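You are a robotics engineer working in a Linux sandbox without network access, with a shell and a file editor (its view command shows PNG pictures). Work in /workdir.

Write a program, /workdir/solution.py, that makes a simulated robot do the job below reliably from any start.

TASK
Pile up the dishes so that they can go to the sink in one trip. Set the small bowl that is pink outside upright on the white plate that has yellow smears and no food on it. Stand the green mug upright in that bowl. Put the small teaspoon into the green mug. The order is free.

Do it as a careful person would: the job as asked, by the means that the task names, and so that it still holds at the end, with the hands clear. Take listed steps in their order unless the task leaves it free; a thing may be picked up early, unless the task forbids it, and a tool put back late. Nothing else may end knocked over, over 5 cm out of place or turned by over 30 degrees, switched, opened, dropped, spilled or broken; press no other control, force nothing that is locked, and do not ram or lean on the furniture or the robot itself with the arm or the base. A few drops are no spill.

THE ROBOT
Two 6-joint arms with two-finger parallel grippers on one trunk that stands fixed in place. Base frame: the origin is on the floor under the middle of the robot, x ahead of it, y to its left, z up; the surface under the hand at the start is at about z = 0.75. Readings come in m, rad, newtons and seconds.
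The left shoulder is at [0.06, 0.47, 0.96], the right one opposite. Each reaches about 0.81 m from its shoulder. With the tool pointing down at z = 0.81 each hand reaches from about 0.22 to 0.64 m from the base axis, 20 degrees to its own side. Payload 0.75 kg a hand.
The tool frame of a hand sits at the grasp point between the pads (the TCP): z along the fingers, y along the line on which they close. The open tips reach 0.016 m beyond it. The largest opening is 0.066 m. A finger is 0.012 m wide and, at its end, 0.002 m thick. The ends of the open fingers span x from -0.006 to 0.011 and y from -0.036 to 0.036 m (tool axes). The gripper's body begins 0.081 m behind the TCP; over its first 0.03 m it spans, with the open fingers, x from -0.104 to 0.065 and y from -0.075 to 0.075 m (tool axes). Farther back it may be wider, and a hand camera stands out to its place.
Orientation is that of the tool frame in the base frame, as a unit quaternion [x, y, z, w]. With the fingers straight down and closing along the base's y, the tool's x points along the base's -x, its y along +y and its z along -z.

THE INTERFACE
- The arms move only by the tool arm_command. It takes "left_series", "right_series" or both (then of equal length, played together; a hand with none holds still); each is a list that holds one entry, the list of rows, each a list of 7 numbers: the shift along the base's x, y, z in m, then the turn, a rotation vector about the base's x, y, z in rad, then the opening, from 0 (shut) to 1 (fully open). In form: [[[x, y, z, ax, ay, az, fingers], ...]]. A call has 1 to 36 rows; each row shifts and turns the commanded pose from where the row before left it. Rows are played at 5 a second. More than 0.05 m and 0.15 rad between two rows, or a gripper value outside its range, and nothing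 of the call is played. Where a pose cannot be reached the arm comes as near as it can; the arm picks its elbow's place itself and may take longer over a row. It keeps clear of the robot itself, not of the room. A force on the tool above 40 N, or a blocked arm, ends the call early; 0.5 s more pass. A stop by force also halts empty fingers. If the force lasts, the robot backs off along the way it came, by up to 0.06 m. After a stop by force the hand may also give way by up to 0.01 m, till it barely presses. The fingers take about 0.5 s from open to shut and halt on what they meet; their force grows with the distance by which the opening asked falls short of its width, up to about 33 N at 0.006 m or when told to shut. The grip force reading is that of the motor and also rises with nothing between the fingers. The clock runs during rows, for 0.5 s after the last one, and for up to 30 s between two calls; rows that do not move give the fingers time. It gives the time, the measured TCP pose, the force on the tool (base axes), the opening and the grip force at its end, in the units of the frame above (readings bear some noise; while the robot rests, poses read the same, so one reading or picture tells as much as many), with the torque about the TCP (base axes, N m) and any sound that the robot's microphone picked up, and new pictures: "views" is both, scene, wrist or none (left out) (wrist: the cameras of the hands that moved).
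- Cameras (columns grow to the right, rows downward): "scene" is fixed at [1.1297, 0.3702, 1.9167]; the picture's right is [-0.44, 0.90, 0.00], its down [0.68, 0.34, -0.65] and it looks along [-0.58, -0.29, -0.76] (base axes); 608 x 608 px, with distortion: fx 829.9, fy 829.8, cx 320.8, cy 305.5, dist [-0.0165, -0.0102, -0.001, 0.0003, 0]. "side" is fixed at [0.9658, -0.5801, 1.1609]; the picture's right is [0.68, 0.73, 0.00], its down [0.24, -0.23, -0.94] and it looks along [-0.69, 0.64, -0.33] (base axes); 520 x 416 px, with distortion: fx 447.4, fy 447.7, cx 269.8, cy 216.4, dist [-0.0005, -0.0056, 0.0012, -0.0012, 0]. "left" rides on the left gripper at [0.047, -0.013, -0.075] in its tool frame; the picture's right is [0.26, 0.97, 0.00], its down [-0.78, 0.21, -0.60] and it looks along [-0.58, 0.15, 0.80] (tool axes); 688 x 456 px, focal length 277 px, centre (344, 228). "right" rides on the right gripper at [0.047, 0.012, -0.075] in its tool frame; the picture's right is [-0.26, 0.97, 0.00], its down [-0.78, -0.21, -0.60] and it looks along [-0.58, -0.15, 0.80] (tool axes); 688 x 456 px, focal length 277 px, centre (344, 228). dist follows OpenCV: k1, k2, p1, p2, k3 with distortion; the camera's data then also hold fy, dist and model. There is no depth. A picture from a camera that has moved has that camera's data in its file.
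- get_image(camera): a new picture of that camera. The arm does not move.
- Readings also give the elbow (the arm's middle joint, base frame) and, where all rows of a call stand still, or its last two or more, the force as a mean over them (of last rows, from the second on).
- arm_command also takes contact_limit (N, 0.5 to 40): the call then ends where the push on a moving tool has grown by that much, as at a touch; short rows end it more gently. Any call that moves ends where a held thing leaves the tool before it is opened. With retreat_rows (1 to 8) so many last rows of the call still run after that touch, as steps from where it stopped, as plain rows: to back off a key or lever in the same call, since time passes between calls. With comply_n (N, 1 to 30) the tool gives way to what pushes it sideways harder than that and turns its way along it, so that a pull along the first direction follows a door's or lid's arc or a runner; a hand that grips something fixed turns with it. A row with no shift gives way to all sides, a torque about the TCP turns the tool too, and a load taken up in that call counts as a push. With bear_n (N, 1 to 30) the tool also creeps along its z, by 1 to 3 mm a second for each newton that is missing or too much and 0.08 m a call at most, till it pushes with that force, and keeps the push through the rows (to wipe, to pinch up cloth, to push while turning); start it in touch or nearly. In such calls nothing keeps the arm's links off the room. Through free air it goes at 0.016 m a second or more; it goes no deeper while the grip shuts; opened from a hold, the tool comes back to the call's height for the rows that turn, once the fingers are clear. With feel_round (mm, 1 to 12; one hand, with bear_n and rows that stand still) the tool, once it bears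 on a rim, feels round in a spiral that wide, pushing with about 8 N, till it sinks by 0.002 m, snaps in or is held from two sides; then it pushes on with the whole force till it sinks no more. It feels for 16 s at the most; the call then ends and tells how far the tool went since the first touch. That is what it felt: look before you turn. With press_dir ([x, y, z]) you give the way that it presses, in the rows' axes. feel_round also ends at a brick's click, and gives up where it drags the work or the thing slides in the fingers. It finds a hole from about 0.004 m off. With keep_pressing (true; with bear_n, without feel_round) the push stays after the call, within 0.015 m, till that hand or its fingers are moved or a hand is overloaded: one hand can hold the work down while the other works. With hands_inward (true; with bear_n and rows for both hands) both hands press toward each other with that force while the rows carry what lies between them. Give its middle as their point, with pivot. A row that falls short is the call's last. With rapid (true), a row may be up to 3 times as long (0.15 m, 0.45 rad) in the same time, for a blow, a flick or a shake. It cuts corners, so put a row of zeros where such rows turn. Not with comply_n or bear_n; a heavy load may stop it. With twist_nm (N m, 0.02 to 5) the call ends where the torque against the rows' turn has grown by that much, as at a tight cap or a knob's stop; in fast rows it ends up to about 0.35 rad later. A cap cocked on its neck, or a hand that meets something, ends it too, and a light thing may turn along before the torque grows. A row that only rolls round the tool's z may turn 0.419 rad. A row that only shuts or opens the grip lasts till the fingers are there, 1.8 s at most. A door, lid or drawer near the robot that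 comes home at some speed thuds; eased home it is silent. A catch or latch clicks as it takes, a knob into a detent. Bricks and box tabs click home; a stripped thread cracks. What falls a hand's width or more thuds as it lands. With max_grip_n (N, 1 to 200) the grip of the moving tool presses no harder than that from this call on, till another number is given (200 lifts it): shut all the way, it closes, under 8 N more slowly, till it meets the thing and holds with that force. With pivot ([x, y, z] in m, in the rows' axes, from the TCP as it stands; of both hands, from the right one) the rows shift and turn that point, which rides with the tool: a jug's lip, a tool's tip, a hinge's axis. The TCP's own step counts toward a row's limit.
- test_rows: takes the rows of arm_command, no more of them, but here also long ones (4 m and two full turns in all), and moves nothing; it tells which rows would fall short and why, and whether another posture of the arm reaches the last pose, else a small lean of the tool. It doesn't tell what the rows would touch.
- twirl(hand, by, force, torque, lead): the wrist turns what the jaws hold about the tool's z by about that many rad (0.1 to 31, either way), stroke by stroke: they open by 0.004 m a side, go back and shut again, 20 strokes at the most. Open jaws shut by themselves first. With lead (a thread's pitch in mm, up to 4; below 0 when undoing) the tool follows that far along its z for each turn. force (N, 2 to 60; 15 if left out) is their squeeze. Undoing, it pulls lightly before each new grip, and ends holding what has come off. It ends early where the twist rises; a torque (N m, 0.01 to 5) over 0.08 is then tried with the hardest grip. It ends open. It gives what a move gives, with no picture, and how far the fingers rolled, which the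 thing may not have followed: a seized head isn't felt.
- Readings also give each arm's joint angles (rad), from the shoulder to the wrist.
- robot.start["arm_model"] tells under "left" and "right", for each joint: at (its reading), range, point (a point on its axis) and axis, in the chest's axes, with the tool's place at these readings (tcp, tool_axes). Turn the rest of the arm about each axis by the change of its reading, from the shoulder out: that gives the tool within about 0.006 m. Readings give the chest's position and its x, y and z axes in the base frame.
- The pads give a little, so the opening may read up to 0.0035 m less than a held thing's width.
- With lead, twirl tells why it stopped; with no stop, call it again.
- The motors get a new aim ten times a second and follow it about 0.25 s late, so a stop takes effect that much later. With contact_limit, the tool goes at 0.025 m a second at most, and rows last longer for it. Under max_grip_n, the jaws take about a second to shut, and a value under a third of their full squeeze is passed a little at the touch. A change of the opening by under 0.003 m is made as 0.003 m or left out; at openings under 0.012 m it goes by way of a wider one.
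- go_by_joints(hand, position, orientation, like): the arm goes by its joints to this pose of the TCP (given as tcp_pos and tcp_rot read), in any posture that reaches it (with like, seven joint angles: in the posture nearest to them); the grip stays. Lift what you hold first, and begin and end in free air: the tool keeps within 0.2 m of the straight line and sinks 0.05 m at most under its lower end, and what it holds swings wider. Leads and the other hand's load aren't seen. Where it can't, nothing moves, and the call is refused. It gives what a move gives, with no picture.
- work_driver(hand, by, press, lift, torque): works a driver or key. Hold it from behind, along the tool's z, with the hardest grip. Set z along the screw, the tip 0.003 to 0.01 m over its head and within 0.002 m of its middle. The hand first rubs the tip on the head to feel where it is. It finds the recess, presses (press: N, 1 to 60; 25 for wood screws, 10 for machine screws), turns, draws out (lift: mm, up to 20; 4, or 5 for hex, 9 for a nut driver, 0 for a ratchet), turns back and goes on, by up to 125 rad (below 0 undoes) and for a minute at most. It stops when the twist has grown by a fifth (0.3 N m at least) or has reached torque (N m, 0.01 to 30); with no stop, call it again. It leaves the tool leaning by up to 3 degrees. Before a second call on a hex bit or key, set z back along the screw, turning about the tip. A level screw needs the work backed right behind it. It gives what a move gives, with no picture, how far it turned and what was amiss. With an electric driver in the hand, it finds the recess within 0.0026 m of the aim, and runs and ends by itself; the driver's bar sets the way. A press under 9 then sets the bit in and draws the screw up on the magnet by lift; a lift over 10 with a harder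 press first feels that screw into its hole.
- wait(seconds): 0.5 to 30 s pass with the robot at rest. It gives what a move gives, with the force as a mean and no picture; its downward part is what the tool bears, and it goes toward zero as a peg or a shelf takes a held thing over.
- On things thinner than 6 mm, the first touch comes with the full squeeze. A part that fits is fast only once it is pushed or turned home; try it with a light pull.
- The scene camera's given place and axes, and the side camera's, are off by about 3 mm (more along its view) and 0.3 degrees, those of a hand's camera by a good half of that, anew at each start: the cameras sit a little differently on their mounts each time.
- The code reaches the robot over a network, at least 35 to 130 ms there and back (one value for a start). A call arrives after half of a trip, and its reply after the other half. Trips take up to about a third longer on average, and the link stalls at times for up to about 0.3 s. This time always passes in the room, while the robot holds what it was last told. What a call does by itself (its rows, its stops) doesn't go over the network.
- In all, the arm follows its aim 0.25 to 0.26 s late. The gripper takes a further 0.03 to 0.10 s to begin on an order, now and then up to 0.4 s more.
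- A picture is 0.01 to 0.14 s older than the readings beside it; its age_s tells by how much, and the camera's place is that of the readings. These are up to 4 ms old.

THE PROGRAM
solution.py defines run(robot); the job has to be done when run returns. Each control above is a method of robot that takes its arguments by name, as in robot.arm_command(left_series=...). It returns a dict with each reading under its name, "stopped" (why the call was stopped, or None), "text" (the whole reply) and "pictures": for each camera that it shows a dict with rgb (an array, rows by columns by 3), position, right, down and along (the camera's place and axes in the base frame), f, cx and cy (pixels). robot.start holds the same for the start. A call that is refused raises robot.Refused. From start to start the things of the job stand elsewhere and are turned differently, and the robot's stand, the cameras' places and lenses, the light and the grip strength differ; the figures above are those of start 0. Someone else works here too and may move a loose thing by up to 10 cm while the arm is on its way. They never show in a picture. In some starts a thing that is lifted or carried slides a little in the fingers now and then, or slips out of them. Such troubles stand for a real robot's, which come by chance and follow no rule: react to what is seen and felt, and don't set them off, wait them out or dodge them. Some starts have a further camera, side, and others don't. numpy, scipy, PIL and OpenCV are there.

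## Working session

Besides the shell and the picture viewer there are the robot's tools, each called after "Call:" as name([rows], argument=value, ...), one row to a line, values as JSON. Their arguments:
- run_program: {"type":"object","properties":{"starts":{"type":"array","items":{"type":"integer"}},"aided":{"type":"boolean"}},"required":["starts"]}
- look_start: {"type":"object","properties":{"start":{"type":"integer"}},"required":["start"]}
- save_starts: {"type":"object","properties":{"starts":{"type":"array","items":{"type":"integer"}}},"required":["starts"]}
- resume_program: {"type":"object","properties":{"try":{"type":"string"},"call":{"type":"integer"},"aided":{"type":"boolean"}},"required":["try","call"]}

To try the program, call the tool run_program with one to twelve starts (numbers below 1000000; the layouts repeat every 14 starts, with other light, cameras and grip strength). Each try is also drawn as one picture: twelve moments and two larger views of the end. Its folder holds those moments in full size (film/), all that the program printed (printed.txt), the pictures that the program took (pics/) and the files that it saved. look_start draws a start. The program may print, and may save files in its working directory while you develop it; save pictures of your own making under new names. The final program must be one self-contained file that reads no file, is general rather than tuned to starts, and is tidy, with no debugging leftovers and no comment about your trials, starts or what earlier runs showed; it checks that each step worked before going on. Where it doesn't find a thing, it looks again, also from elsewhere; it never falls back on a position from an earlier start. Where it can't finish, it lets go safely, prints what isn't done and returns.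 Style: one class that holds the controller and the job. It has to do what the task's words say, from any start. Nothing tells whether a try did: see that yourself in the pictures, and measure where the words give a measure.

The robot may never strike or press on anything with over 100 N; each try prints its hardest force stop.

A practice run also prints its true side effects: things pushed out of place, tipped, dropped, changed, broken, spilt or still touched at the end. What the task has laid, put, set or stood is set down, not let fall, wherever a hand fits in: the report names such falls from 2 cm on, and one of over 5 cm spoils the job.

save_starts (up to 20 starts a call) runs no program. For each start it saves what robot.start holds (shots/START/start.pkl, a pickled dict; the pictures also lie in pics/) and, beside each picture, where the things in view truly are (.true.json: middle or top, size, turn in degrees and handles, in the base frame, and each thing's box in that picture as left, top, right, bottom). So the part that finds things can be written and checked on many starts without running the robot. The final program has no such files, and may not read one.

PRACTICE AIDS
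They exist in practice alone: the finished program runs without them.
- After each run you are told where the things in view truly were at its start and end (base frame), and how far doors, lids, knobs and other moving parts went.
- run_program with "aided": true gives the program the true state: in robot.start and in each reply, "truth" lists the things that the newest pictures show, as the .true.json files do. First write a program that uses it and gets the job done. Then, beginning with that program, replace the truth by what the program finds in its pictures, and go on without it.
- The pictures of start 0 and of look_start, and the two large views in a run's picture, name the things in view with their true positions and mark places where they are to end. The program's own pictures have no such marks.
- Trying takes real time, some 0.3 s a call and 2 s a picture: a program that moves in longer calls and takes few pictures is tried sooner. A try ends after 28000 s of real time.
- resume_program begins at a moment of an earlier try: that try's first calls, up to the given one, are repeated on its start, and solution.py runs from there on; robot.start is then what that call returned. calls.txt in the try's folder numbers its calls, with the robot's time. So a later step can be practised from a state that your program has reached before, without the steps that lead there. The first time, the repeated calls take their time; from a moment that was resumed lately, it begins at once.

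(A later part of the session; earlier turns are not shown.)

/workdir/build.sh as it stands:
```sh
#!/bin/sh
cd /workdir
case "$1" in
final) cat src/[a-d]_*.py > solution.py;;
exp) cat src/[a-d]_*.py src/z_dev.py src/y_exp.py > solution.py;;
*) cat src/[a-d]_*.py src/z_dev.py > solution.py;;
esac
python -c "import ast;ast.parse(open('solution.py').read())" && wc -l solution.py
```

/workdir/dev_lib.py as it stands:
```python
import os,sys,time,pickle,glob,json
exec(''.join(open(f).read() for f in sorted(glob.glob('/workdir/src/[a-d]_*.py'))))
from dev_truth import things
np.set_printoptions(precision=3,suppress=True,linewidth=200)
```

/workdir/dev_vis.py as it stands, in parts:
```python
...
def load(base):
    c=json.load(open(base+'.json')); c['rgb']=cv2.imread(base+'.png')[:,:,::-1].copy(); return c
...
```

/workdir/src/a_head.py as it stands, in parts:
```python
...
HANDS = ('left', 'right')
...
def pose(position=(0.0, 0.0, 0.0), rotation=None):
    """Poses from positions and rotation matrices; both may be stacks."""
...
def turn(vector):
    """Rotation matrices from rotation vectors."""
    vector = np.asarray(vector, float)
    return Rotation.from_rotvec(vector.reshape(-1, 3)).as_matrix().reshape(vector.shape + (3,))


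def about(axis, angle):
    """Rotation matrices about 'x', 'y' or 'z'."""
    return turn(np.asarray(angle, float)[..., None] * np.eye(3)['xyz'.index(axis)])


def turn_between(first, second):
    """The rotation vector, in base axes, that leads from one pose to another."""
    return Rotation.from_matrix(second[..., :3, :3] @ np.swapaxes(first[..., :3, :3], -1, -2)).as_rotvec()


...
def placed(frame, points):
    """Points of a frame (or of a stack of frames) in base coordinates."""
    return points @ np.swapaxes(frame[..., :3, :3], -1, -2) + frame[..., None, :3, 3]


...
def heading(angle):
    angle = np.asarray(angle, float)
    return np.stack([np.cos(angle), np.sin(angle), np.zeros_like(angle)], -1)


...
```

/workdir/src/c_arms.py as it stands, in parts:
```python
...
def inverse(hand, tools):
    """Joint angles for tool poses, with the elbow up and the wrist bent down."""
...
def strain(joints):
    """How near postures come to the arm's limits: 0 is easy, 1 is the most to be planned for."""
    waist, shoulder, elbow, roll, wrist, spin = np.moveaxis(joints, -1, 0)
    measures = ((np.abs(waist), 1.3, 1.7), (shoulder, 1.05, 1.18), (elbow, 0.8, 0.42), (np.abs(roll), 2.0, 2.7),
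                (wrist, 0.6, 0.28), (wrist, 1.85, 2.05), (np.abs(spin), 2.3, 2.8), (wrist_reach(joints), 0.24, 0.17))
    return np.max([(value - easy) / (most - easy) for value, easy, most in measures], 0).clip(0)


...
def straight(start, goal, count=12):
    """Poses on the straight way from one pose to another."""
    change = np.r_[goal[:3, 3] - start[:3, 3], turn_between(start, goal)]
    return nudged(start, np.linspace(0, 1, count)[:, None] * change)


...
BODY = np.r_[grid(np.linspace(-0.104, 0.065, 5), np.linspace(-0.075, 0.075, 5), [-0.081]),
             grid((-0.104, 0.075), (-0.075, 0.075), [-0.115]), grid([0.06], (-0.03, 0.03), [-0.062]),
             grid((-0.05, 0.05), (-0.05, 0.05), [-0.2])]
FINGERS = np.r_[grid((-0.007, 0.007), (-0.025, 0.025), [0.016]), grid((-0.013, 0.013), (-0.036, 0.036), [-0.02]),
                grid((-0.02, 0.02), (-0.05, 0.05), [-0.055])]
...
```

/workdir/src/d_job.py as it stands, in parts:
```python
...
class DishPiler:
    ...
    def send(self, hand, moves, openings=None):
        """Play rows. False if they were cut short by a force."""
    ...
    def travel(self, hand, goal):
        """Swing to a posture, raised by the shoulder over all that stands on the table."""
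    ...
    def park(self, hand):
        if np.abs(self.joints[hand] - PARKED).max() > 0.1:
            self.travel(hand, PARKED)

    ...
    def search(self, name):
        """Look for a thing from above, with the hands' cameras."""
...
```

```bash
cd /workdir && cat src/a_head.py src/c_arms.py
```

```text
"""Pile up the dishes: the pink bowl on the smeared plate, the green mug in the
bowl, the teaspoon in the mug.

Poses are 4x4 matrices in the base frame. A thing's frame has its origin under
its middle, z up, and x toward the mug's handle or the spoon's head.
"""
from contextlib import suppress
from types import SimpleNamespace

import cv2
import numpy as np
from scipy.linalg import block_diag
from scipy.ndimage import map_coordinates
from scipy.spatial.transform import Rotation

TABLE = 0.75
HANDS = ('left', 'right')
UP = np.array([0.0, 0.0, 1.0])
WORK_AREA = ((0.14, 0.86), (-0.66, 0.56))
SPOON_AREA = ((0.22, 0.8), (-0.55, 0.5))
LEVEL = (0.01, 0.01, 1e-5, 1e-5, 1e-5, 1e-5)

# The round things. Going outward over the rim, at radius `ring` and height
# `rim`, the picture turns to `colour`. `wall` lists heights and radii of the
# coloured outside.
ROUND = {
    'plate': SimpleNamespace(colour='dark', ring=0.0905, rim=0.0245, radius=0.0925, height=0.028, floor=0.005, wall=None),
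    'bowl': SimpleNamespace(colour='pink', ring=0.0655, rim=0.0605, radius=0.0675, height=0.062, floor=0.018, wall=np.array(
        [[0.008, 0.031], [0.014, 0.040], [0.022, 0.048], [0.030, 0.055], [0.040, 0.061], [0.050, 0.065], [0.061, 0.067]])),
    'mug': SimpleNamespace(colour='green', ring=0.0363, rim=0.0935, radius=0.039, height=0.095, floor=0.010, wall=np.array(
        [[0.003, 0.038], [0.030, 0.038], [0.050, 0.038], [0.065, 0.038], [0.080, 0.038], [0.093, 0.038]])),
    'cup': SimpleNamespace(colour='dark', ring=0.038, rim=0.091, radius=0.042, height=0.095, wall=None),
}
# The teaspoon as it lies: place along it, half width and height.
SPOON = np.array([[-0.070, 0.0, 0.004], [-0.069, 0.003, 0.004], [-0.066, 0.0045, 0.004], [-0.060, 0.0047, 0.004],
                  [-0.045, 0.004, 0.005], [-0.010, 0.0028, 0.009], [0.016, 0.002, 0.013], [0.022, 0.003, 0.012],
                  [0.027, 0.008, 0.011], [0.034, 0.0125, 0.010], [0.045, 0.0145, 0.009], [0.057, 0.012, 0.009],
                  [0.066, 0.007, 0.010], [0.070, 0.0, 0.010]])
SPOON_HEAD = np.array([0.045, 0.0, 0.009])
# The middle of the mug's handle, as distance from the axis and height.
HANDLE = np.array([[0.046, 0.082], [0.056, 0.080], [0.065, 0.073], [0.071, 0.062],
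                   [0.071, 0.050], [0.065, 0.039], [0.056, 0.032], [0.046, 0.029]])


# ------------------------------------------------------------------ geometry

def pose(position=(0.0, 0.0, 0.0), rotation=None):
    """Poses from positions and rotation matrices; both may be stacks."""
    position = np.asarray(position, float)
    rotation = np.eye(3) if rotation is None else np.asarray(rotation, float)
    out = np.zeros(np.broadcast_shapes(position.shape[:-1], rotation.shape[:-2]) + (4, 4))
    out[..., :3, :3], out[..., :3, 3], out[..., 3, 3] = rotation, position, 1.0
    return out


def turn(vector):
    """Rotation matrices from rotation vectors."""
    vector = np.asarray(vector, float)
    return Rotation.from_rotvec(vector.reshape(-1, 3)).as_matrix().reshape(vector.shape + (3,))


def about(axis, angle):
    """Rotation matrices about 'x', 'y' or 'z'."""
    return turn(np.asarray(angle, float)[..., None] * np.eye(3)['xyz'.index(axis)])


def turn_between(first, second):
    """The rotation vector, in base axes, that leads from one pose to another."""
    return Rotation.from_matrix(second[..., :3, :3] @ np.swapaxes(first[..., :3, :3], -1, -2)).as_rotvec()


def nudged(frame, change):
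    """A pose shifted by change[:3] and turned about its origin by change[3:]."""
    change = np.asarray(change, float)
    return pose(frame[..., :3, 3] + change[..., :3], turn(change[..., 3:]) @ frame[..., :3, :3])


def stepped(change):
    """Poses from shifts and from turns about x, then y, then z."""
    return pose(change[..., :3], about('z', change[..., 5]) @ about('y', change[..., 4]) @ about('x', change[..., 3]))


def shifted(frame, shift):
    return pose(frame[..., :3, 3] + shift, frame[..., :3, :3])


def placed(frame, points):
    """Points of a frame (or of a stack of frames) in base coordinates."""
    return points @ np.swapaxes(frame[..., :3, :3], -1, -2) + frame[..., None, :3, 3]


def unit(vector):
    return vector / (np.linalg.norm(vector, axis=-1, keepdims=True) + 1e-12)


def heading(angle):
    angle = np.asarray(angle, float)
    return np.stack([np.cos(angle), np.sin(angle), np.zeros_like(angle)], -1)


def grid(*axes):
    """All combinations of the given values, one per row."""
    return np.stack(np.meshgrid(*axes, indexing='ij'), -1).reshape(-1, len(axes))


def circle(count):
    return np.arange(count) * 2 * np.pi / count


def tilt_of(frame):
    return np.degrees(np.arccos(np.clip(frame[2, 2], -1, 1)))


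def yaw_of(frame):
    return np.arctan2(frame[1, 0], frame[0, 0])


def levelled(frame, height=TABLE):
    return pose((*frame[:2, 3], height), about('z', yaw_of(frame)))


def apart(first, second):
    """Level distance between the origins of two poses."""
    return np.linalg.norm(first[..., :2, 3] - second[..., :2, 3], axis=-1)



# ---------------------------------------------------------------------- arms

SHOULDER = {'left': np.array([0.06, 0.47, 0.96]), 'right': np.array([0.06, -0.47, 0.96])}
UPPER_ARM, FOREARM, HAND, FULL_GAP = np.array([0.0595, 0.0, 0.3]), 0.3, 0.2, 0.066
CAMERA = np.array([0.047, 0.0, -0.075])
MOST_STRAIN = 1.25
# Elbow angles below which friction can pass for a collision, and below which a dish cannot be lifted.
STRETCHED_ELBOW, LIFTING_ELBOW = 1.2, 0.8
PARKED = np.array([0.0, -0.55, 1.95, 0.0, 1.74, 0.0])


def forward(hand, joints):
    """Tool poses from the angles of waist, shoulder, elbow, forearm, wrist and hand."""
    waist, shoulder, elbow, roll, wrist, spin = np.moveaxis(joints, -1, 0)
    forearm = about('z', waist) @ about('y', shoulder + elbow)
    tool = forearm @ about('z', roll) @ about('y', wrist) @ about('z', spin)
    return pose(SHOULDER[hand] + about('z', waist) @ about('y', shoulder) @ UPPER_ARM
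                + FOREARM * forearm[..., 2] + HAND * tool[..., 2], tool)


def inverse(hand, tools):
    """Joint angles for tool poses, with the elbow up and the wrist bent down."""
    x, y, z = np.moveaxis(tools[..., :3, 3] - HAND * tools[..., :3, 2] - SHOULDER[hand], -1, 0)
    upper = np.linalg.norm(UPPER_ARM)
    span = np.clip(np.sqrt(x * x + y * y + z * z), 0.05, upper + FOREARM - 0.001)
    waist, slope = np.arctan2(y, x), np.arctan2(np.hypot(x, y), z)
    shoulder = (slope - np.arccos((upper ** 2 + span ** 2 - FOREARM ** 2) / (2 * upper * span))
                - np.arctan2(UPPER_ARM[0], UPPER_ARM[2]))
    forearm = slope + np.arccos((FOREARM ** 2 + span ** 2 - upper ** 2) / (2 * FOREARM * span))
    rest = np.swapaxes(about('z', waist) @ about('y', forearm), -1, -2) @ tools[..., :3, :3]
    return np.stack([waist, shoulder, forearm - shoulder, np.arctan2(rest[..., 1, 2], rest[..., 0, 2]),
                     np.arccos(np.clip(rest[..., 2, 2], -1, 1)), np.arctan2(rest[..., 2, 1], -rest[..., 2, 0])], -1)


def wrist_reach(joints):
    """Level distance of the wrist from the shoulder."""
    shoulder, elbow = joints[..., 1], joints[..., 2]
    return UPPER_ARM[0] * np.cos(shoulder) + UPPER_ARM[2] * np.sin(shoulder) + FOREARM * np.sin(shoulder + elbow)


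def strain(joints):
    """How near postures come to the arm's limits: 0 is easy, 1 is the most to be planned for."""
    waist, shoulder, elbow, roll, wrist, spin = np.moveaxis(joints, -1, 0)
    measures = ((np.abs(waist), 1.3, 1.7), (shoulder, 1.05, 1.18), (elbow, 0.8, 0.42), (np.abs(roll), 2.0, 2.7),
                (wrist, 0.6, 0.28), (wrist, 1.85, 2.05), (np.abs(spin), 2.3, 2.8), (wrist_reach(joints), 0.24, 0.17))
    return np.max([(value - easy) / (most - easy) for value, easy, most in measures], 0).clip(0)


def stretch(joints):
    """0 for a bent arm, 1 and more for one so straight that it is clumsy and its friction reads as a large force."""
    return np.maximum(1.0 - joints[..., 2], 0.0) / 0.4


def lead(joints, sliding):
    """How far the motors' aim lies beyond the joints, against sag and against
    friction in the way (-1 to 1) in which each joint last slid."""
    reach = wrist_reach(joints)
    beyond = np.array([0.004, 0.002, 0.005, 0.003, 0.003, 0.003]) * sliding
    beyond[..., 1] += reach * (0.028 * sliding[..., 1] - 0.05)
    return beyond


def paced(hand, path, speed):
    """A joint path cut into steps of up to `speed` metres that begin and end gently."""
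    steps = np.maximum(np.linalg.norm(np.diff(forward(hand, path)[:, :3, 3], axis=0), axis=1),
                       0.25 * np.abs(np.diff(path, axis=0)).max(1))
    way = np.r_[0.0, np.cumsum(steps * (1 + stretch(path[1:]) ** 2))]
    time = np.linspace(0, 1, int(1.5 * way[-1] / speed) + 3)
    return np.stack([np.interp(way[-1] * time ** 2 * (3 - 2 * time), way, joint) for joint in path.T], -1)


def stair(hand, path):
    """A joint path as legs on which shoulder and elbow first rise together and then sink together.
    In a stretched arm their friction reads as a large force only while they slide opposite ways."""
    if path[0, 2] < LIFTING_ELBOW - 0.08:
        return [path]
    last = np.argmax(np.r_[np.abs(path[:-1, 2] - path[0, 2]) > 0.2, True])
    first_part = path[np.r_[0, :last + 1]]
    top = first_part.copy()
    top[:, 1:3] = top[:, 1:3].min(0)
    top[0, 1:3] -= 0.04
    tools, turns = forward(hand, top), forward(hand, first_part)[:, :3, :3]
    top = inverse(hand, pose(tools[:, :3, 3] + HAND * (turns[..., 2] - tools[:, :3, 2]), turns))
    return [np.r_[path[:1], top[:1]], top[:2], np.r_[top[1:], path[last:]]]


def straight(start, goal, count=12):
    """Poses on the straight way from one pose to another."""
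    change = np.r_[goal[:3, 3] - start[:3, 3], turn_between(start, goal)]
    return nudged(start, np.linspace(0, 1, count)[:, None] * change)


# ------------------------------------------------------------ room and grasps

# The hand as points of the tool frame: its body with camera and wrist, and its fingers.
BODY = np.r_[grid(np.linspace(-0.104, 0.065, 5), np.linspace(-0.075, 0.075, 5), [-0.081]),
             grid((-0.104, 0.075), (-0.075, 0.075), [-0.115]), grid([0.06], (-0.03, 0.03), [-0.062]),
             grid((-0.05, 0.05), (-0.05, 0.05), [-0.2])]
FINGERS = np.r_[grid((-0.007, 0.007), (-0.025, 0.025), [0.016]), grid((-0.013, 0.013), (-0.036, 0.036), [-0.02]),
                grid((-0.02, 0.02), (-0.05, 0.05), [-0.055])]
TIPS = grid((-0.004, 0.004), (-0.5, 0.5), [0.016])
# Obstacles are upright cylinders: x, y, radius and height of the top.
TABLE_TOP = np.array([[0.0, 0.0, 9.0, TABLE]])
MAST = np.array([[0.0, 0.0, 0.07, 2.0]])
SUPPORT = {'bowl': 'plate', 'mug': 'bowl', 'spoon': 'mug'}
# The mug's handle reaches over the bowl's rim, so the mug stands off the bowl's middle.
MUG_SEAT = pose((-0.0112, 0.0, 0.0))
MOST_MOVES = 12
HOLDING_GAP = 0.0007
# Places along the spoon at which it can be pinched, and how unsafe each is.
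SPOON_PINCHES = ((-0.05, -0.041, -0.033, -0.024, -0.005, 0.045), (3.0, 1.5, 0.0, 0.7, 1.0, 5.0))
WIDEST_HOLD = {'bowl': 0.018, 'mug': 0.018, 'spoon': 0.034}
HOVER = {'bowl': 0.05, 'mug': 0.05, 'spoon': 0.028}
SIDE_ON_WEIGHT = {'bowl': 0.0, 'mug': 1.5, 'spoon': 3.0}
SLIDE = {'bowl': 0.005, 'mug': 0.011}
OPEN_GAP = {'bowl': 0.05, 'mug': 0.042, 'spoon': 0.042}


def cylinders(name, frame):
    """A thing as obstacles."""
    if name == 'spoon':
        parts = np.array([[along, 0.0, 0.014, 0.012] for along in (-0.06, -0.03, 0.0, 0.03, 0.058)])
    else:
        parts = np.array([[0.0, 0.0, ROUND[name].height, ROUND[name].radius]] + [[0.06, 0.0, 0.088, 0.018]] * (name == 'mug'))
    tops = placed(frame, parts[:, :3])
    return np.c_[tops[:, :2], parts[:, 3], tops[:, 2]]


def underside(name):
    """Points of a thing that meet an obstacle first."""
    if name == 'spoon':
        return spoon_points(SPOON[:, 0], (-1, 1))
    wall = wall_points(name, 14)[0].reshape(14, -1, 3)[:, ::3].reshape(-1, 3)
    return np.r_[wall, np.insert(HANDLE[3:], 1, 0.0, axis=1)] if name == 'mug' else wall


def gaps(points, obstacles):
    """How far points lie beside and above each obstacle."""
    beside = np.hypot(points[..., None, 0] - obstacles[:, 0], points[..., None, 1] - obstacles[:, 1]) - obstacles[:, 2]
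    return beside, points[..., None, 2] - obstacles[:, 3]


def clearance(points, obstacles):
    return np.maximum(*gaps(points, obstacles)).min((-2, -1))


def rise_over(points, obstacles, margin):
    """How far each set of points has to rise to clear the obstacles by a margin."""
    beside, above = gaps(points, obstacles)
    return np.where(beside < margin, margin - above, 0.0).max((-2, -1)).clip(0)


def ramped(rises, positions, slope=1.5):
    """Rises along a way, begun and ended early enough to be taken at a slope."""
    way = np.r_[0.0, np.cumsum(np.linalg.norm(np.diff(positions, axis=0), axis=1))]
    return (rises - slope * np.abs(way[:, None] - way)).max(1)


def grasps(name):
    """Ways to pinch a thing: tool poses in its frame before and after the fingers shut, and what each costs."""
    down = pose(rotation=about('y', np.pi))
    if name == 'spoon':
        # The light spoon turns into line with pads that come at it askew.
        along, skew, pitch, flip = grid(SPOON_PINCHES[0], np.radians(np.arange(-60, 61, 15)),
                                        np.radians(np.arange(-45, 46, 9)), (0.0, np.pi)).T
        pinch = pose(along[:, None] * (1, 0, 0) + 0.002 * UP)
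        tools = pose(rotation=about('y', pitch) @ about('z', flip)) @ down @ pose((0.0, 0.0, -0.016))
        risks = ((pitch / 0.8) ** 2 + (skew / 0.45) ** 2 * np.where(along > -0.02, 3, 1) + (skew / 0.88) ** 10
                 + np.interp(along, *SPOON_PINCHES))
        return pinch @ pose(rotation=about('z', skew)) @ tools, pinch @ tools, risks
    slants = np.radians([10, 20, 30, 35, 40, 45, 50, 54, 58, 62])
    side, pitch, flip = grid(circle(24) if name == 'bowl' else circle(24)[4:-3], np.r_[0, slants, -slants], (0.0, np.pi)).T
    # The more the fingers slant along the curved wall, the less deep they can lie flat on it.
    lean, deepest = (np.radians(20), 0.014) if name == 'bowl' else (0.0, 0.02)
    depth = np.minimum(deepest, np.interp(np.degrees(np.abs(pitch)), (25, 40, 50, 55), (0.02, 0.013, 0.007, 0.005)))
    rim = pose((ROUND[name].radius - 0.002, 0.0, ROUND[name].height), about('y', lean) @ about('z', np.pi / 2))
    tools = pose(rotation=about('z', side)) @ rim @ pose(-depth[:, None] * UP, about('y', pitch) @ about('z', flip)) @ down
    return tools, tools, (pitch / 0.7) ** 2 + (pitch / 0.7) ** 8


def hangs(frames):
    """Whether a spoon at these poses has its head down."""
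    return frames[..., 2, 0] < -0.5


def overlap(name, hold):
    """How far the fingertips reach down over a dish's rim."""
    return ROUND[name].height - placed(hold, TIPS * (1, 0, 1))[:, 2].mean() if name in ROUND else 0.0


def raised(tools, distance):
    """Tool poses moved upward within the plane between the pads."""
    closing = tools[..., :3, 1]
    return shifted(tools, distance * unit(UP - closing * closing[..., 2:]))


def standing_off(tools):
    """Where the hand stands to look at what it is about to take or has let go."""
    return shifted(raised(tools, 0.03), -0.04 * tools[..., :3, 2])


def resting_poses(name, support):
    """The poses in which a thing may be left on or in its support."""
    turns = pose(support[:3, 3] + ROUND[SUPPORT[name]].floor * support[:3, 2], about('z', circle(24)))
    if name != 'spoon':
        return turns @ MUG_SEAT if name == 'mug' else turns
    leans = np.radians([-18, 18])
    head_down = pose(np.c_[0.016 * np.sign(leans), 0 * leans, 0 * leans], about('y', np.pi / 2 - leans))
    return (turns[:, None] @ head_down @ pose(-SPOON[-1] * (1, 0, 1))).reshape(-1, 4, 4)
```

Call:
resume_program(try="039_start201", call=45, aided=true)

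```text
start 201: the program ran to its end; ended at 570 s after 445 calls; force stops 0; side effects: none; picture: runs/041_start201/film.png
truly, at the start (base frame, m): small bowl middle [0.389, 0.251, 0.781], turned 11.0 degrees; curry plate middle [0.382, -0.108, 0.764], turned -100.0 degrees; mug middle [0.454, 0.084, 0.797], turned -3.0 degrees; teaspoon middle [0.619, -0.108, 0.757], turned 7.0 degrees; tumbler middle [0.53, 0.345, 0.796], turned -90.0 degrees; toothpick holder middle [0.279, -0.311, 0.764], turned -46.0 degrees; holder cap middle [0.255, -0.334, 0.764], turned -49.0 degrees; mug middle [0.665, 0.325, 0.797], turned 110.0 degrees; bread crumb middle [0.61, 0.2, 0.752], turned -90.0 degrees; bread crumb middle [0.617, 0.211, 0.752], turned 10.0 degrees
truly, at the end (base frame, m): small bowl middle [0.307, 0.216, 0.781], turned 10.0 degrees; curry plate middle [0.382, -0.108, 0.764], turned -100.0 degrees; mug middle [0.454, 0.084, 0.797], turned -3.0 degrees; teaspoon middle [0.619, -0.108, 0.757], turned 7.0 degrees; jug lid middle [0.482, -0.552, 0.97], turned 28.0 degrees; water jug middle [0.46, -0.564, 0.859], turned 28.0 degrees; holder cap middle [0.255, -0.334, 0.764], turned -49.0 degrees; toothpick holder middle [0.279, -0.311, 0.764], turned -46.0 degrees; yoghurt plate middle [0.296, -0.655, 0.764], turned -15.0 degrees; jug lid middle [0.551, -0.72, 0.997], turned 2.0 degrees; tumbler middle [0.53, 0.345, 0.796], turned -90.0 degrees
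                                                                                                                                                                                                                                                                                                                                                                                                                                                                                                                                                                                                                                                                                                                                                                                                                                                                                                                                                                                                                                                                                                                                                                                                                                                                                                                                                                                                                                                                                                                                                                                                                                                                                                                                                                                                                                                                                                                                                                                                                                                                                                                                                                                                                                                                                                                                                                                                                                                                                                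                           
TILTS {'b': 0, 'p': 0, 'm': 0, 's': 0}
END calls 445 clock 570.1 cpu 43
```

```bash
cd /workdir && grep -v '^ *$' runs/041_start201/printed.txt | cut -c1-170 | head -24; cat dev_log.py; python dev_log.py 041_start201 2 24 | cut -c1-220
```

```text
1 57s SURVEY m (0.446 0.085 0.750 t0)[11 1 0 T0] b (0.315 0.215 0.750 t0)[8 -1 -0 T0] p (0.392 -0.107 0.750 t0)[10 1 -0 T0] s (0.636 -0.104 0.750 t0)[17 4 0 T0]
UNDONE ['bowl', 'mug', 'spoon']
PLAN bowl left 0.19 direct elbow 2.23 tilt 20 20 
4 63s look l S:bmp W:bmp e[14, 3, -2] r[1.8, -0.9, 0.2] g0.0500 b (0.315 0.215 0.750 t0)[8 -1 -0 T0]
7 66s look l S:bmp W:bp e[14, 3, -3] r[1.8, -1.0, -0.0] g0.0500 b (0.315 0.215 0.750 t0)[8 -1 -0 T0]
14 72s look l S:bmp W:bp e[14, 3, -3] r[1.8, -0.9, -0.0] g0.0500 b (0.315 0.215 0.750 t0)[8 -1 -0 T0]
23 80s look l S:bmp W:bp e[14, 3, -3] r[1.8, -0.9, -0.0] g0.0500 b (0.315 0.215 0.750 t0)[8 -1 -0 T0]
32 89s look l S:bmp W:bp e[14, 3, -3] r[1.8, -0.9, -0.1] g0.0500 b (0.315 0.215 0.750 t0)[8 -1 -0 T0]
Trouble: the fingers do not get round the bowl
38 101s SURVEY m (0.446 0.085 0.750 t0)[11 1 0 T0] b (0.315 0.215 0.750 t0)[8 -1 -0 T0] p (0.392 -0.107 0.750 t0)[10 1 -0 T0] s (0.636 -0.104 0.750 t0)[17 4 0 T0]
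UNDONE ['bowl', 'mug', 'spoon']
PLAN bowl left 0.11 direct elbow 2.26 tilt 20 20 
41 106s look l S:bmp W:bmp e[14, 3, -3] r[1.8, -0.9, 0.1] g0.0497 b (0.315 0.215 0.750 t0)[8 -1 -0 T0]
44 108s look l S:bmp W:bmp e[14, 3, -3] r[1.8, -1.0, 0.0] g0.0497 b (0.315 0.215 0.750 t0)[8 -1 -0 T0]
51 114s look l S:bmp W:bp e[14, 3, -3] r[1.8, -0.9, -0.1] g0.0497 b (0.315 0.215 0.750 t0)[8 -1 -0 T0]
60 123s look l S:bmp W:bp e[14, 3, -3] r[1.8, -0.9, -0.1] g0.0497 b (0.315 0.215 0.750 t0)[8 -1 -0 T0]
69 132s look l S:bmp W:bp e[14, 3, -3] r[1.8, -0.9, -0.1] g0.0497 b (0.315 0.215 0.750 t0)[8 -1 -0 T0]
Trouble: the fingers do not get round the bowl
75 144s SURVEY m (0.446 0.085 0.750 t0)[11 1 0 T0] b (0.315 0.215 0.750 t0)[8 -1 -0 T0] p (0.392 -0.107 0.750 t0)[10 1 -0 T0] s (0.636 -0.104 0.750 t0)[17 4 0 T0]
UNDONE ['bowl', 'mug', 'spoon']
PLAN bowl left 0.11 direct elbow 2.26 tilt 20 20 
78 148s look l S:bmp W:bmp e[14, 3, -3] r[1.8, -0.9, 0.1] g0.0497 b (0.315 0.215 0.750 t0)[8 -1 -0 T0]
81 151s look l S:bmp W:bmp e[14, 3, -3] r[1.8, -1.0, 0.0] g0.0497 b (0.315 0.215 0.750 t0)[8 -1 -0 T0]
88 157s look l S:bmp W:bp e[14, 3, -3] r[1.8, -0.9, -0.0] g0.0497 b (0.315 0.215 0.750 t0)[8 -1 -0 T0]
from dev_lib import *
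R=glob.glob(f'/workdir/runs/{sys.argv[1]}*')[0]; log,snaps=pickle.load(open(R+'/log.pkl','rb'))
a,b=int(sys.argv[2]),int(sys.argv[3])
for n,name,kw,rep in log:
    if a<=n<=b and name!='get_image' and 'clock' in rep:
        h='left' if 'left_series' in kw else 'right'
        q=np.array(rep[h+'_joint angles'])[[0,1,3,4,5,6]]
        rows=np.array(kw[h+'_series'][0]) if h+'_series' in kw else np.zeros((1,7))
        print(n,h[0],len(rows),'d',np.round(rows[:,:3].sum(0)*1000).astype(int),'q',np.round(q,2),'p',np.round(rep[h+'_tcp_pos'],3),'F',np.round(rep[h+'_contact_force']).astype(int),'g%.4f'%rep[h+'_finger_gap'],(rep['stopped'] or '')[:18])
2 l 17 d [ -17 -274 -215] q [ 1.22  0.02  2.18 -0.44  0.93  0.17] p [0.232 0.194 0.894] F [ 1 -2  7] g0.0500 
5 l 6 d [ -6  -2 -46] q [ 1.23  0.13  2.24 -0.47  0.78  0.26] p [0.227 0.191 0.848] F [ 2 -3  6] g0.0500 
8 l 2 d [ 4  2 -9] q [ 1.21  0.15  2.24 -0.47  0.75  0.25] p [0.23  0.193 0.84 ] F [ 0 -4  8] g0.0500 
9 l 7 d [ 12   3 -38] q [ 1.19  0.2   2.25 -0.51  0.69  0.28] p [0.236 0.194 0.821] F [ 1 -4  7] g0.0500 
10 l 4 d [  6   2 -19] q [ 1.19  0.2   2.25 -0.51  0.69  0.28] p [0.236 0.195 0.82 ] F [ 0 -4  8] g0.0500 
11 l 3 d [  6   2 -19] q [ 1.19  0.2   2.25 -0.51  0.69  0.28] p [0.236 0.195 0.82 ] F [-1 -2  6] g0.0500 
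12 l 3 d [  6   2 -19] q [ 1.19  0.2   2.25 -0.51  0.69  0.28] p [0.236 0.195 0.82 ] F [-1 -3  7] g0.0500 
15 l 6 d [-17 -10  56] q [ 1.25  0.09  2.22 -0.42  0.85  0.23] p [0.218 0.193 0.861] F [  0   2 -12] g0.0500 
16 l 4 d [ 13   5 -30] q [ 1.22  0.13  2.24 -0.48  0.76  0.27] p [0.231 0.19  0.846] F [-1 -1  8] g0.0500 
17 l 2 d [-1  2 -6] q [ 1.22  0.14  2.25 -0.49  0.75  0.28] p [0.231 0.193 0.84 ] F [ 0 -4  7] g0.0500 
18 l 7 d [ 11   3 -38] q [ 1.2   0.2   2.26 -0.53  0.69  0.31] p [0.236 0.194 0.821] F [ 0 -4  8] g0.0500 
19 l 4 d [  7   2 -19] q [ 1.2   0.2   2.26 -0.53  0.68  0.31] p [0.236 0.194 0.82 ] F [ 0 -4  7] g0.0500 
20 l 3 d [  6   2 -19] q [ 1.2   0.2   2.26 -0.53  0.68  0.31] p [0.236 0.195 0.82 ] F [ 0 -3  6] g0.0500 
21 l 3 d [  6   2 -18] q [ 1.2   0.2   2.26 -0.53  0.68  0.31] p [0.236 0.195 0.82 ] F [ 0 -2  7] g0.0500 
24 l 6 d [-18 -10  56] q [ 1.26  0.08  2.23 -0.44  0.85  0.24] p [0.217 0.193 0.862] F [  1   0 -12] g0.0500 
```

```bash
cd /workdir && python - <<'E'
import pickle
log,snaps=pickle.load(open('runs/041_start201/log.pkl','rb'))
for n,name,kw,rep in log:
    if n in (8,9,10): print(n, rep['text'][:900]); print({k for k in rep}); print()
E
grep -n "platform\|shelf" -r src | head; python - <<'E'
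import pickle
s=pickle.load(open('/workdir/shots/5/start.pkl','rb'))
import pprint
pprint.pprint(s['arm_model']['left'])
E
```

```text
8 clock: 67.6
left_tcp_pos: [0.2301, 0.1928, 0.8397]
left_tcp_rot: [0.599, 0.784, 0.119, 0.108]
left_contact_force: [-0.5, -3.8, 8.3]
left_wrist_torque: [0.42, 0.06, 0.16]
left_finger_gap: 0.05
left_finger_force: 0.0
left_joint angles: [1.211, 0.148, 0.0, 2.241, -0.471, 0.754, 0.253]
left_elbow: [0.0959, 0.3741, 1.248]
right_tcp_pos: [0.2474, -0.4698, 1.0965]
right_tcp_rot: [0.0, 1.0, -0.002, 0.0]
right_contact_force: [0.9, -1.1, 0.3]
right_wrist_torque: [0.01, 0.07, 0.05]
right_finger_gap: 0.0659
right_finger_force: 0.0
right_joint angles: [0.007, -0.557, 0.0, 1.96, -0.005, 1.74, 0.005]
right_elbow: [-0.048, -0.471, 1.2459]
left joints allow a turn about the tool's z of: [3.316, -2.793]
chest position: [0.0, 0.0001, 0.9599]
chest axes: [[1.0, 0.0, 0.0], [0.0, 1.0, 0.0], [0.0, 0.0, 1.0]]
{'left_finger_force', 'truth', 'right_tcp_pos', "left joints allow a turn about the tool's z of", 'clock', 'left_tcp_rot', 'right_elbow', 'right_finger_force', 'left_finger_gap', 'stopped', 'left_wrist_torque', 'left_tcp_pos', 'chest axes', 'right_tcp_rot', 'right_joint angles', 'left_joint angles', 'pictures', 'right_finger_gap', 'text', 'right_wrist_torque', 'left_elbow', 'left_contact_force', 'chest position', 'right_contact_force'}

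9 clock: 69.0
left_tcp_pos: [0.2364, 0.1945, 0.8206]
left_tcp_rot: [0.599, 0.784, 0.119, 0.108]
left_contact_force: [0.6, -4.3, 6.7]
left_wrist_torque: [0.41, 0.06, 0.21]
left_finger_gap: 0.05
left_finger_force: 0.0
left_joint angles: [1.192, 0.202, 0.0, 2.251, -0.51, 0.689, 0.284]
left_elbow: [0.1039, 0.36, 1.2418]
left hand out of reach, approached as far as the arm can: row 4 (row 4: the arm would meet the robot's body; short by 0.003 m and 0.0 rad)
right_tcp_pos: [0.2474, -0.4698, 1.0965]
right_tcp_rot: [0.0, 1.0, -0.002, 0.0]
right_contact_force: [1.1, -0.4, 0.0]
right_wrist_torque: [-0.02, 0.04, 0.0]
right_finger_gap: 0.0659
right_finger_force: 0.0
right_joint angles: [0.007, -0.557, 0.0, 1.96, -0.005, 1.74, 0.005]
right_elbow: [-0.048, -0.471, 1.2459]
left joints allow a turn about the tool's z of: [0.349, 0.0]
chest position: [0.0, 0.0001, 0.9599]
chest axes: [[1.0, 0.0, 0.0], [0.0
{'left_finger_force', 'truth', 'right_tcp_pos', "left joints allow a turn about the tool's z of", 'clock', 'left_tcp_rot', 'right_elbow', 'right_finger_force', 'left_finger_gap', 'stopped', 'left_wrist_torque', 'left_tcp_pos', 'chest axes', 'right_tcp_rot', 'right_joint angles', 'left_joint angles', 'pictures', 'right_finger_gap', 'text', 'right_wrist_torque', 'left hand out of reach, approached as far as the arm can', 'left_elbow', 'left_contact_force', 'chest position', 'right_contact_force'}

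10 clock: 69.8
left_tcp_pos: [0.2363, 0.1947, 0.8203]
left_tcp_rot: [0.599, 0.784, 0.119, 0.108]
left_contact_force: [-0.3, -3.7, 7.8]
left_wrist_torque: [0.37, 0.06, 0.16]
left_finger_gap: 0.05
left_finger_force: 0.0
left_joint angles: [1.192, 0.202, 0.0, 2.253, -0.51, 0.688, 0.284]
left_elbow: [0.1039, 0.36, 1.2418]
left hand out of reach, approached as far as the arm can: row 1 (row 1: the arm would meet the robot's body; short by 0.003 m and 0.0 rad)
right_tcp_pos: [0.2474, -0.4698, 1.0966]
right_tcp_rot: [0.0, 1.0, -0.002, 0.0]
right_contact_force: [2.4, -0.6, 0.4]
right_wrist_torque: [0.03, 0.08, 0.05]
right_finger_gap: 0.0659
right_finger_force: 0.1
right_joint angles: [0.007, -0.557, 0.0, 1.96, -0.005, 1.74, 0.005]
right_elbow: [-0.048, -0.471, 1.2459]
left joints allow a turn about the tool's z of: [0.349, 0.0]
chest position: [0.0, 0.0001, 0.9599]
chest axes: [[1.0, 0.0, 0.0], [0.
{'left_finger_force', 'truth', 'right_tcp_pos', "left joints allow a turn about the tool's z of", 'clock', 'left_tcp_rot', 'right_elbow', 'right_finger_force', 'left_finger_gap', 'stopped', 'left_wrist_torque', 'left_tcp_pos', 'chest axes', 'right_tcp_rot', 'right_joint angles', 'left_joint angles', 'pictures', 'right_finger_gap', 'text', 'right_wrist_torque', 'left hand out of reach, approached as far as the arm can', 'left_elbow', 'left_contact_force', 'chest position', 'right_contact_force'}

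{'at': [0.86499, 0.07592, 0.0, 1.25995, 0.00175, 1.81671, 0.86307],
 'axis': [[0.0, 0.0, -1.0],
          [0.7611, 0.6486, 0.0],
          [0.0, 0.0, 0.0],
          [0.7611, 0.6486, 0.0],
          [-0.6308, 0.7402, -0.2328],
          [0.7614, 0.6483, -0.0017],
          [0.0084, -0.0072, 0.9999]],
 'point': [[0.06, 0.47, -0.048],
           [0.06, 0.47, 0.0],
           [0.06, 0.47, 0.0],
           [0.1133, 0.4075, 0.2946],
           [0.2394, 0.2595, 0.3412],
           [0.3025, 0.1854, 0.3645],
           [0.3016, 0.1862, 0.2597]],
 'range': [[-3.05433, 3.05433],
           [-1.81514, 1.22173],
           [0.0, 0.0],
           [0.03491, 3.10669],
           [-3.05433, 3.05433],
           [-1.8326, 2.19911],
           [-3.05433, 3.05433]],
 'slides': [False, False, False, False, False, False, False],
 'tcp': [0.3009, 0.1869, 0.1647],
 'tool_axes': [[-1.0, 0.0015, 0.0076],
               [0.0016, 1.0, 0.0072],
               [-0.0076, 0.0072, -0.9999]]}
```

```bash
cd /workdir && python - <<'E'
import pickle,glob,re,collections,sys
sys.path.insert(0,'/workdir')
tot=0
for f in sorted(glob.glob('runs/0*/log.pkl')):
    try: log,snaps=pickle.load(open(f,'rb'))
    except Exception as e: continue
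    tot+=1
    hits=[(n,k[:5],re.sub(r'row \d+:? ?','',v)[:70]) for n,name,kw,rep in log for k,v in rep.items() if 'out of reach' in k]
    if hits and '041' not in f: print(f[5:-8],len(hits),hits[:2])
print(tot)
E
```

```text
025_start100 5 [(200, 'right', "(the arm would meet the robot's body; short by 0.006 m and 0.0 rad)"), (201, 'right', "(the arm would meet the robot's body; short by 0.004 m and 0.0 rad)")]
030_start119 8 [(102, 'right', "(the arm would meet the robot's body; short by 0.004 m and 0.0 rad)"), (103, 'right', "(the arm would meet the robot's body; short by 0.003 m and 0.0 rad)")]
030_start127 2 [(40, 'right', '(the arm is stretched; short by 0.006 m and 0.017 rad)'), (52, 'right', '(the arm is stretched; short by 0.008 m and 0.017 rad)')]
038_start133 8 [(148, 'right', "(the arm would meet the robot's body; short by 0.008 m and 0.0 rad)"), (149, 'right', "(the arm would meet the robot's body; short by 0.003 m and 0.0 rad)")]
140
```

```bash
cd /workdir && cat > src/y_exp.py <<'E'


class _Probe(_Dev):
    def run(self):
        for hand in HANDS:
            self.park(hand)
        rng = np.random.default_rng(0)
        out = []
        hand = 'left'
        self.travel(hand, inverse(hand, pose((0.42, 0.15, 1.05), about('y', np.pi))))
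        self.opening[hand] = 0.75
        self.send(hand, np.zeros((4, 6)))
        rep = self.robot.last
        now = pose(rep['left_tcp_pos'], Rotation.from_quat(rep['left_tcp_rot']).as_matrix())
        while len(out) < 260:
            y, z = rng.uniform(-0.1, 0.4), rng.choice([0.77, 0.80, 0.83, 0.87, 0.92, 0.97])
            az = rng.uniform(0, 2 * np.pi)
            R = turn(heading(az) * rng.uniform(0, 0.9)) @ about('z', rng.uniform(-np.pi, np.pi)) @ about('y', np.pi)
            a, b = pose((0.44, y, z), R), pose((0.14, y, z), R)
            path = inverse(hand, straight(a, b))
            lead_in = inverse(hand, straight(now, a))
            if strain(path).max() > 1.1 or strain(lead_in).max() > 1.1 or np.abs(np.diff(np.r_[lead_in, path], axis=0)).max() > 0.6:
                continue
            rows = [np.r_[(a - now)[:3, 3], turn_between(now, a), 0.75].tolist(), [-0.3, 0, 0, 0, 0, 0, 0.75]]
            r = self.robot.test_rows(left_series=[rows])
            out.append((a, r['text']))
            if len(out) < 4: print(r['text'][:500], [k for k in r])
        _pickle.dump(out, open('probe.pkl', 'wb'))


_Job = _Probe
E
./build.sh exp
```

```text
1729 solution.py
```

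Call:
run_program(starts=[201], aided=true)

```text
start 201: the program ran to its end; ended at 40 s after 264 calls; force stops 0; side effects: none; picture: runs/042_start201/film.png
truly, at the start (base frame, m): small bowl middle [0.389, 0.251, 0.781], turned 11.0 degrees; curry plate middle [0.382, -0.108, 0.764], turned -100.0 degrees; mug middle [0.454, 0.084, 0.797], turned -3.0 degrees; teaspoon middle [0.619, -0.108, 0.757], turned 7.0 degrees; tumbler middle [0.53, 0.345, 0.796], turned -90.0 degrees; toothpick holder middle [0.279, -0.311, 0.764], turned -46.0 degrees; holder cap middle [0.255, -0.334, 0.764], turned -49.0 degrees; mug middle [0.665, 0.325, 0.797], turned 110.0 degrees; bread crumb middle [0.61, 0.2, 0.752], turned -90.0 degrees; bread crumb middle [0.617, 0.211, 0.752], turned 10.0 degrees
truly, at the end (base frame, m): small bowl middle [0.389, 0.251, 0.781], turned 11.0 degrees; curry plate middle [0.382, -0.108, 0.764], turned -100.0 degrees; mug middle [0.454, 0.084, 0.797], turned -3.0 degrees; teaspoon middle [0.619, -0.108, 0.757], turned 7.0 degrees; jug lid middle [0.482, -0.552, 0.97], turned 28.0 degrees; water jug middle [0.46, -0.564, 0.859], turned 28.0 degrees; tumbler middle [0.53, 0.345, 0.796], turned -90.0 degrees; bread crumb middle [0.61, 0.2, 0.752], turned -90.0 degrees; holder cap middle [0.255, -0.334, 0.764], turned -49.0 degrees; bread crumb middle [0.617, 0.211, 0.752], turned 10.0 degrees; toothpick holder middle [0.279, -0.311, 0.764], turned -46.0 degrees; yoghurt plate middle [0.296, -0.655, 0.764], turned -15.0 degrees; mug middle [0.665, 0.325, 0.797], turned 110.0 degrees; jug lid middle [0.551, -0.72, 0.997], turned 2.0 degrees
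                                                                                                                                                                                                                                                                                                                                                                                                                                                                                                                                                                                                                                                                                                                                                                                                                                                                                                                                                                                                                                                                                                                                                                                                                                                                                                                                                                                                                                                                                                                                                                                                                                                                                                                                                                                                                                                                                                                                                                                                                                                                                                                                                                                                                                                                                                                                                                                                                                                                                                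                             
TILTS {'b': 0, 'p': 0, 'm': 0, 's': 0}
END calls 264 clock 12.0 cpu 1
```

```bash
cd /workdir && grep -v '^ *$' runs/042_start201/printed.txt | cut -c1-600 | head; python - <<'E'
import pickle,re,collections
out=pickle.load(open('runs/042_start201/probe.pkl','rb'))
c=collections.Counter(re.sub(r'[\d.]+','#',t)[:200] for a,t in out)
for k,v in c.most_common(8): print(v,k)
E
```

```text
left hand would fall short: row 2 (row 2: the arm would meet the robot's body; short by 0.056 m and 0.0 rad; no clear posture reaches the last pose from here) ['stopped', 'text', 'left hand would fall short', 'truth', 'pictures']
left hand would fall short: row 2 (row 2: the arm would meet the robot's body; short by 0.072 m and 0.0 rad; no clear posture reaches the last pose from here) ['stopped', 'text', 'left hand would fall short', 'truth', 'pictures']
every row is in reach ['stopped', 'text', 'every row is in reach', 'truth', 'pictures']
TILTS {'b': 0, 'p': 0, 'm': 0, 's': 0}
END calls 264 clock 12.0 cpu 1
130 every row is in reach
129 left hand would fall short: row # (row #: the arm would meet the robot's body; short by # m and # rad; no clear posture reaches the last pose from here)
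1 left hand would fall short: row # (row #: the arm would meet the robot's body; short by # m and # rad; no clear posture reaches the last pose from here; it does with the tool turned by [#, -#, #] rad 
```

```bash
cd /workdir && cat > dev_r1.py <<'E'
import pickle,re,sys
sys.path.insert(0,'/workdir')
import numpy as np
exec(''.join(open(f'src/{f}').read() for f in ('a_head.py','b_vision.py','c_arms.py')))
out=pickle.load(open('runs/042_start201/probe.pkl','rb'))
A=np.array([a for a,t in out]); 
xs=np.array([0.14+float(m.group(1)) if (m:=re.search(r'short by ([\d.]+) m',t)) else 0.14 for a,t in out])
for z in sorted(set(np.round(A[:,2,3],2))):
    s=np.round(A[:,2,3],2)==z
    print(z,s.sum(),(xs[s]>0.14).sum(),np.round(np.percentile(xs[s],[0,25,50,75,100]),3))
P=np.r_[BODY,FINGERS]
def pred(X0,Z0,Z1):
    p=placed(A,P); rel=p[...,0]-A[:,None,0,3]
    inside=(p[...,2]>Z0)&(p[...,2]<Z1)
    return np.where(inside,X0-rel,0.14).max(1).clip(0.14)
best=[]
for X0 in np.arange(0.08,0.24,0.005):
  for Z0 in (0.6,0.75,0.8,0.83,0.86):
    for Z1 in np.arange(0.84,0.98,0.005):
        e=pred(X0,Z0,Z1)-xs; best.append((np.sqrt((e**2).mean()),X0,Z0,Z1,e.min(),e.max()))
for b in sorted(best)[:6]: print(np.round(b,3))
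E
python dev_r1.py
```

```text
0.77 38 38 [0.193 0.218 0.229 0.259 0.315]
0.8 43 43 [0.196 0.205 0.21  0.222 0.293]
0.83 46 46 [0.172 0.206 0.21  0.212 0.234]
0.87 43 2 [0.14  0.14  0.14  0.14  0.169]
0.92 48 1 [0.14  0.14  0.14  0.14  0.145]
0.97 42 0 [0.14 0.14 0.14 0.14 0.14]
[ 0.015  0.17   0.6    0.84  -0.029  0.067]
[ 0.015  0.17   0.75   0.84  -0.029  0.067]
[ 0.015  0.175  0.6    0.84  -0.029  0.072]
[ 0.015  0.175  0.75   0.84  -0.029  0.072]
[ 0.015  0.175  0.8    0.84  -0.051  0.072]
[ 0.015  0.165  0.6    0.84  -0.034  0.062]
```

```bash
cd /workdir && cat >> dev_r1.py <<'E'
print('with margins')
def pred2(X0,Z1):
    o=[]
    for P,m in ((BODY,0.012),(FINGERS,0.004)):
        p=placed(A,P); rel=p[...,0]-A[:,None,0,3]
        o.append(np.where(p[...,2]<Z1+m,X0+m-rel,0.14).max(1).clip(0.14))
    return np.maximum(*o)
hit=xs>0.14
for X0 in (0.17,0.18,0.19,0.2,0.21):
    for Z1 in (0.83,0.84,0.85,0.86,0.87):
        e=(pred2(X0,Z1)-xs)[hit]; print(X0,Z1,'under',(e<0).sum(),np.round(np.percentile(e,[0,5,50,95,100]),3))
print(np.round(np.c_[A[:,1:3,3],xs,pred2(0.19,0.85),placed(A,np.r_[BODY,FINGERS])[...,2].min(1)][hit&(A[:,2,3]>0.85)],3))
E
python dev_r1.py | tail -30; python - <<'E'
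import json,glob
import numpy as np
P={}
for f in glob.glob('/workdir/shots/*/pics/000_scene.true.json'):
    T=json.load(open(f)); T=T['things'] if isinstance(T,dict) else T
    for t in T:
        if t['name'] in('small bowl','curry plate','teaspoon','mug'): P.setdefault(t['name'],set()).add(round(t['centre'][0],2))
for k,v in P.items(): print(k,sorted(v))
E
```

```text
[ 0.015  0.165  0.6    0.84  -0.034  0.062]
with margins
0.17 0.83 under 92 [-0.029 -0.02  -0.007  0.055  0.114]
0.17 0.84 under 77 [-0.02  -0.014 -0.004  0.062  0.114]
0.17 0.85 under 59 [-0.011 -0.008  0.004  0.081  0.118]
0.17 0.86 under 42 [-0.011 -0.007  0.023  0.083  0.137]
0.17 0.87 under 31 [-0.008 -0.007  0.027  0.093  0.137]
0.18 0.83 under 41 [-0.029 -0.011  0.003  0.065  0.124]
0.18 0.84 under 27 [-0.02  -0.004  0.006  0.072  0.124]
0.18 0.85 under 7 [-0.005  0.     0.014  0.091  0.128]
0.18 0.86 under 2 [-0.005  0.003  0.033  0.093  0.147]
0.18 0.87 under 1 [-0.005  0.003  0.037  0.103  0.147]
0.19 0.83 under 8 [-0.029 -0.003  0.013  0.075  0.134]
0.19 0.84 under 2 [-0.02   0.006  0.016  0.082  0.134]
0.19 0.85 under 1 [-0.005  0.01   0.024  0.101  0.138]
0.19 0.86 under 1 [-0.005  0.013  0.043  0.103  0.157]
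0.19 0.87 under 1 [-0.005  0.013  0.047  0.113  0.157]
0.2 0.83 under 3 [-0.029  0.007  0.023  0.085  0.144]
0.2 0.84 under 2 [-0.02   0.016  0.026  0.092  0.144]
0.2 0.85 under 1 [-0.005  0.02   0.034  0.111  0.148]
0.2 0.86 under 1 [-0.005  0.023  0.053  0.113  0.167]
0.2 0.87 under 1 [-0.005  0.023  0.057  0.123  0.167]
0.21 0.83 under 3 [-0.029  0.017  0.033  0.095  0.154]
0.21 0.84 under 2 [-0.02   0.026  0.036  0.102  0.154]
0.21 0.85 under 1 [-0.005  0.03   0.044  0.121  0.158]
0.21 0.86 under 1 [-0.005  0.033  0.063  0.123  0.177]
0.21 0.87 under 1 [-0.005  0.033  0.067  0.133  0.177]
[[0.394 0.87  0.169 0.188 0.842]
 [0.389 0.92  0.145 0.14  0.89 ]
 [0.363 0.87  0.16  0.182 0.851]]
small bowl [0.26, 0.28, 0.32, 0.33, 0.34, 0.35, 0.39, 0.41, 0.42, 0.43]
curry plate [0.29, 0.3, 0.34, 0.35, 0.37, 0.38]
mug [0.45, 0.47, 0.49, 0.5, 0.52, 0.57, 0.58, 0.59, 0.61, 0.64, 0.65, 0.66, 0.67]
teaspoon [0.53, 0.54, 0.56, 0.58, 0.61, 0.62, 0.64, 0.65]
```

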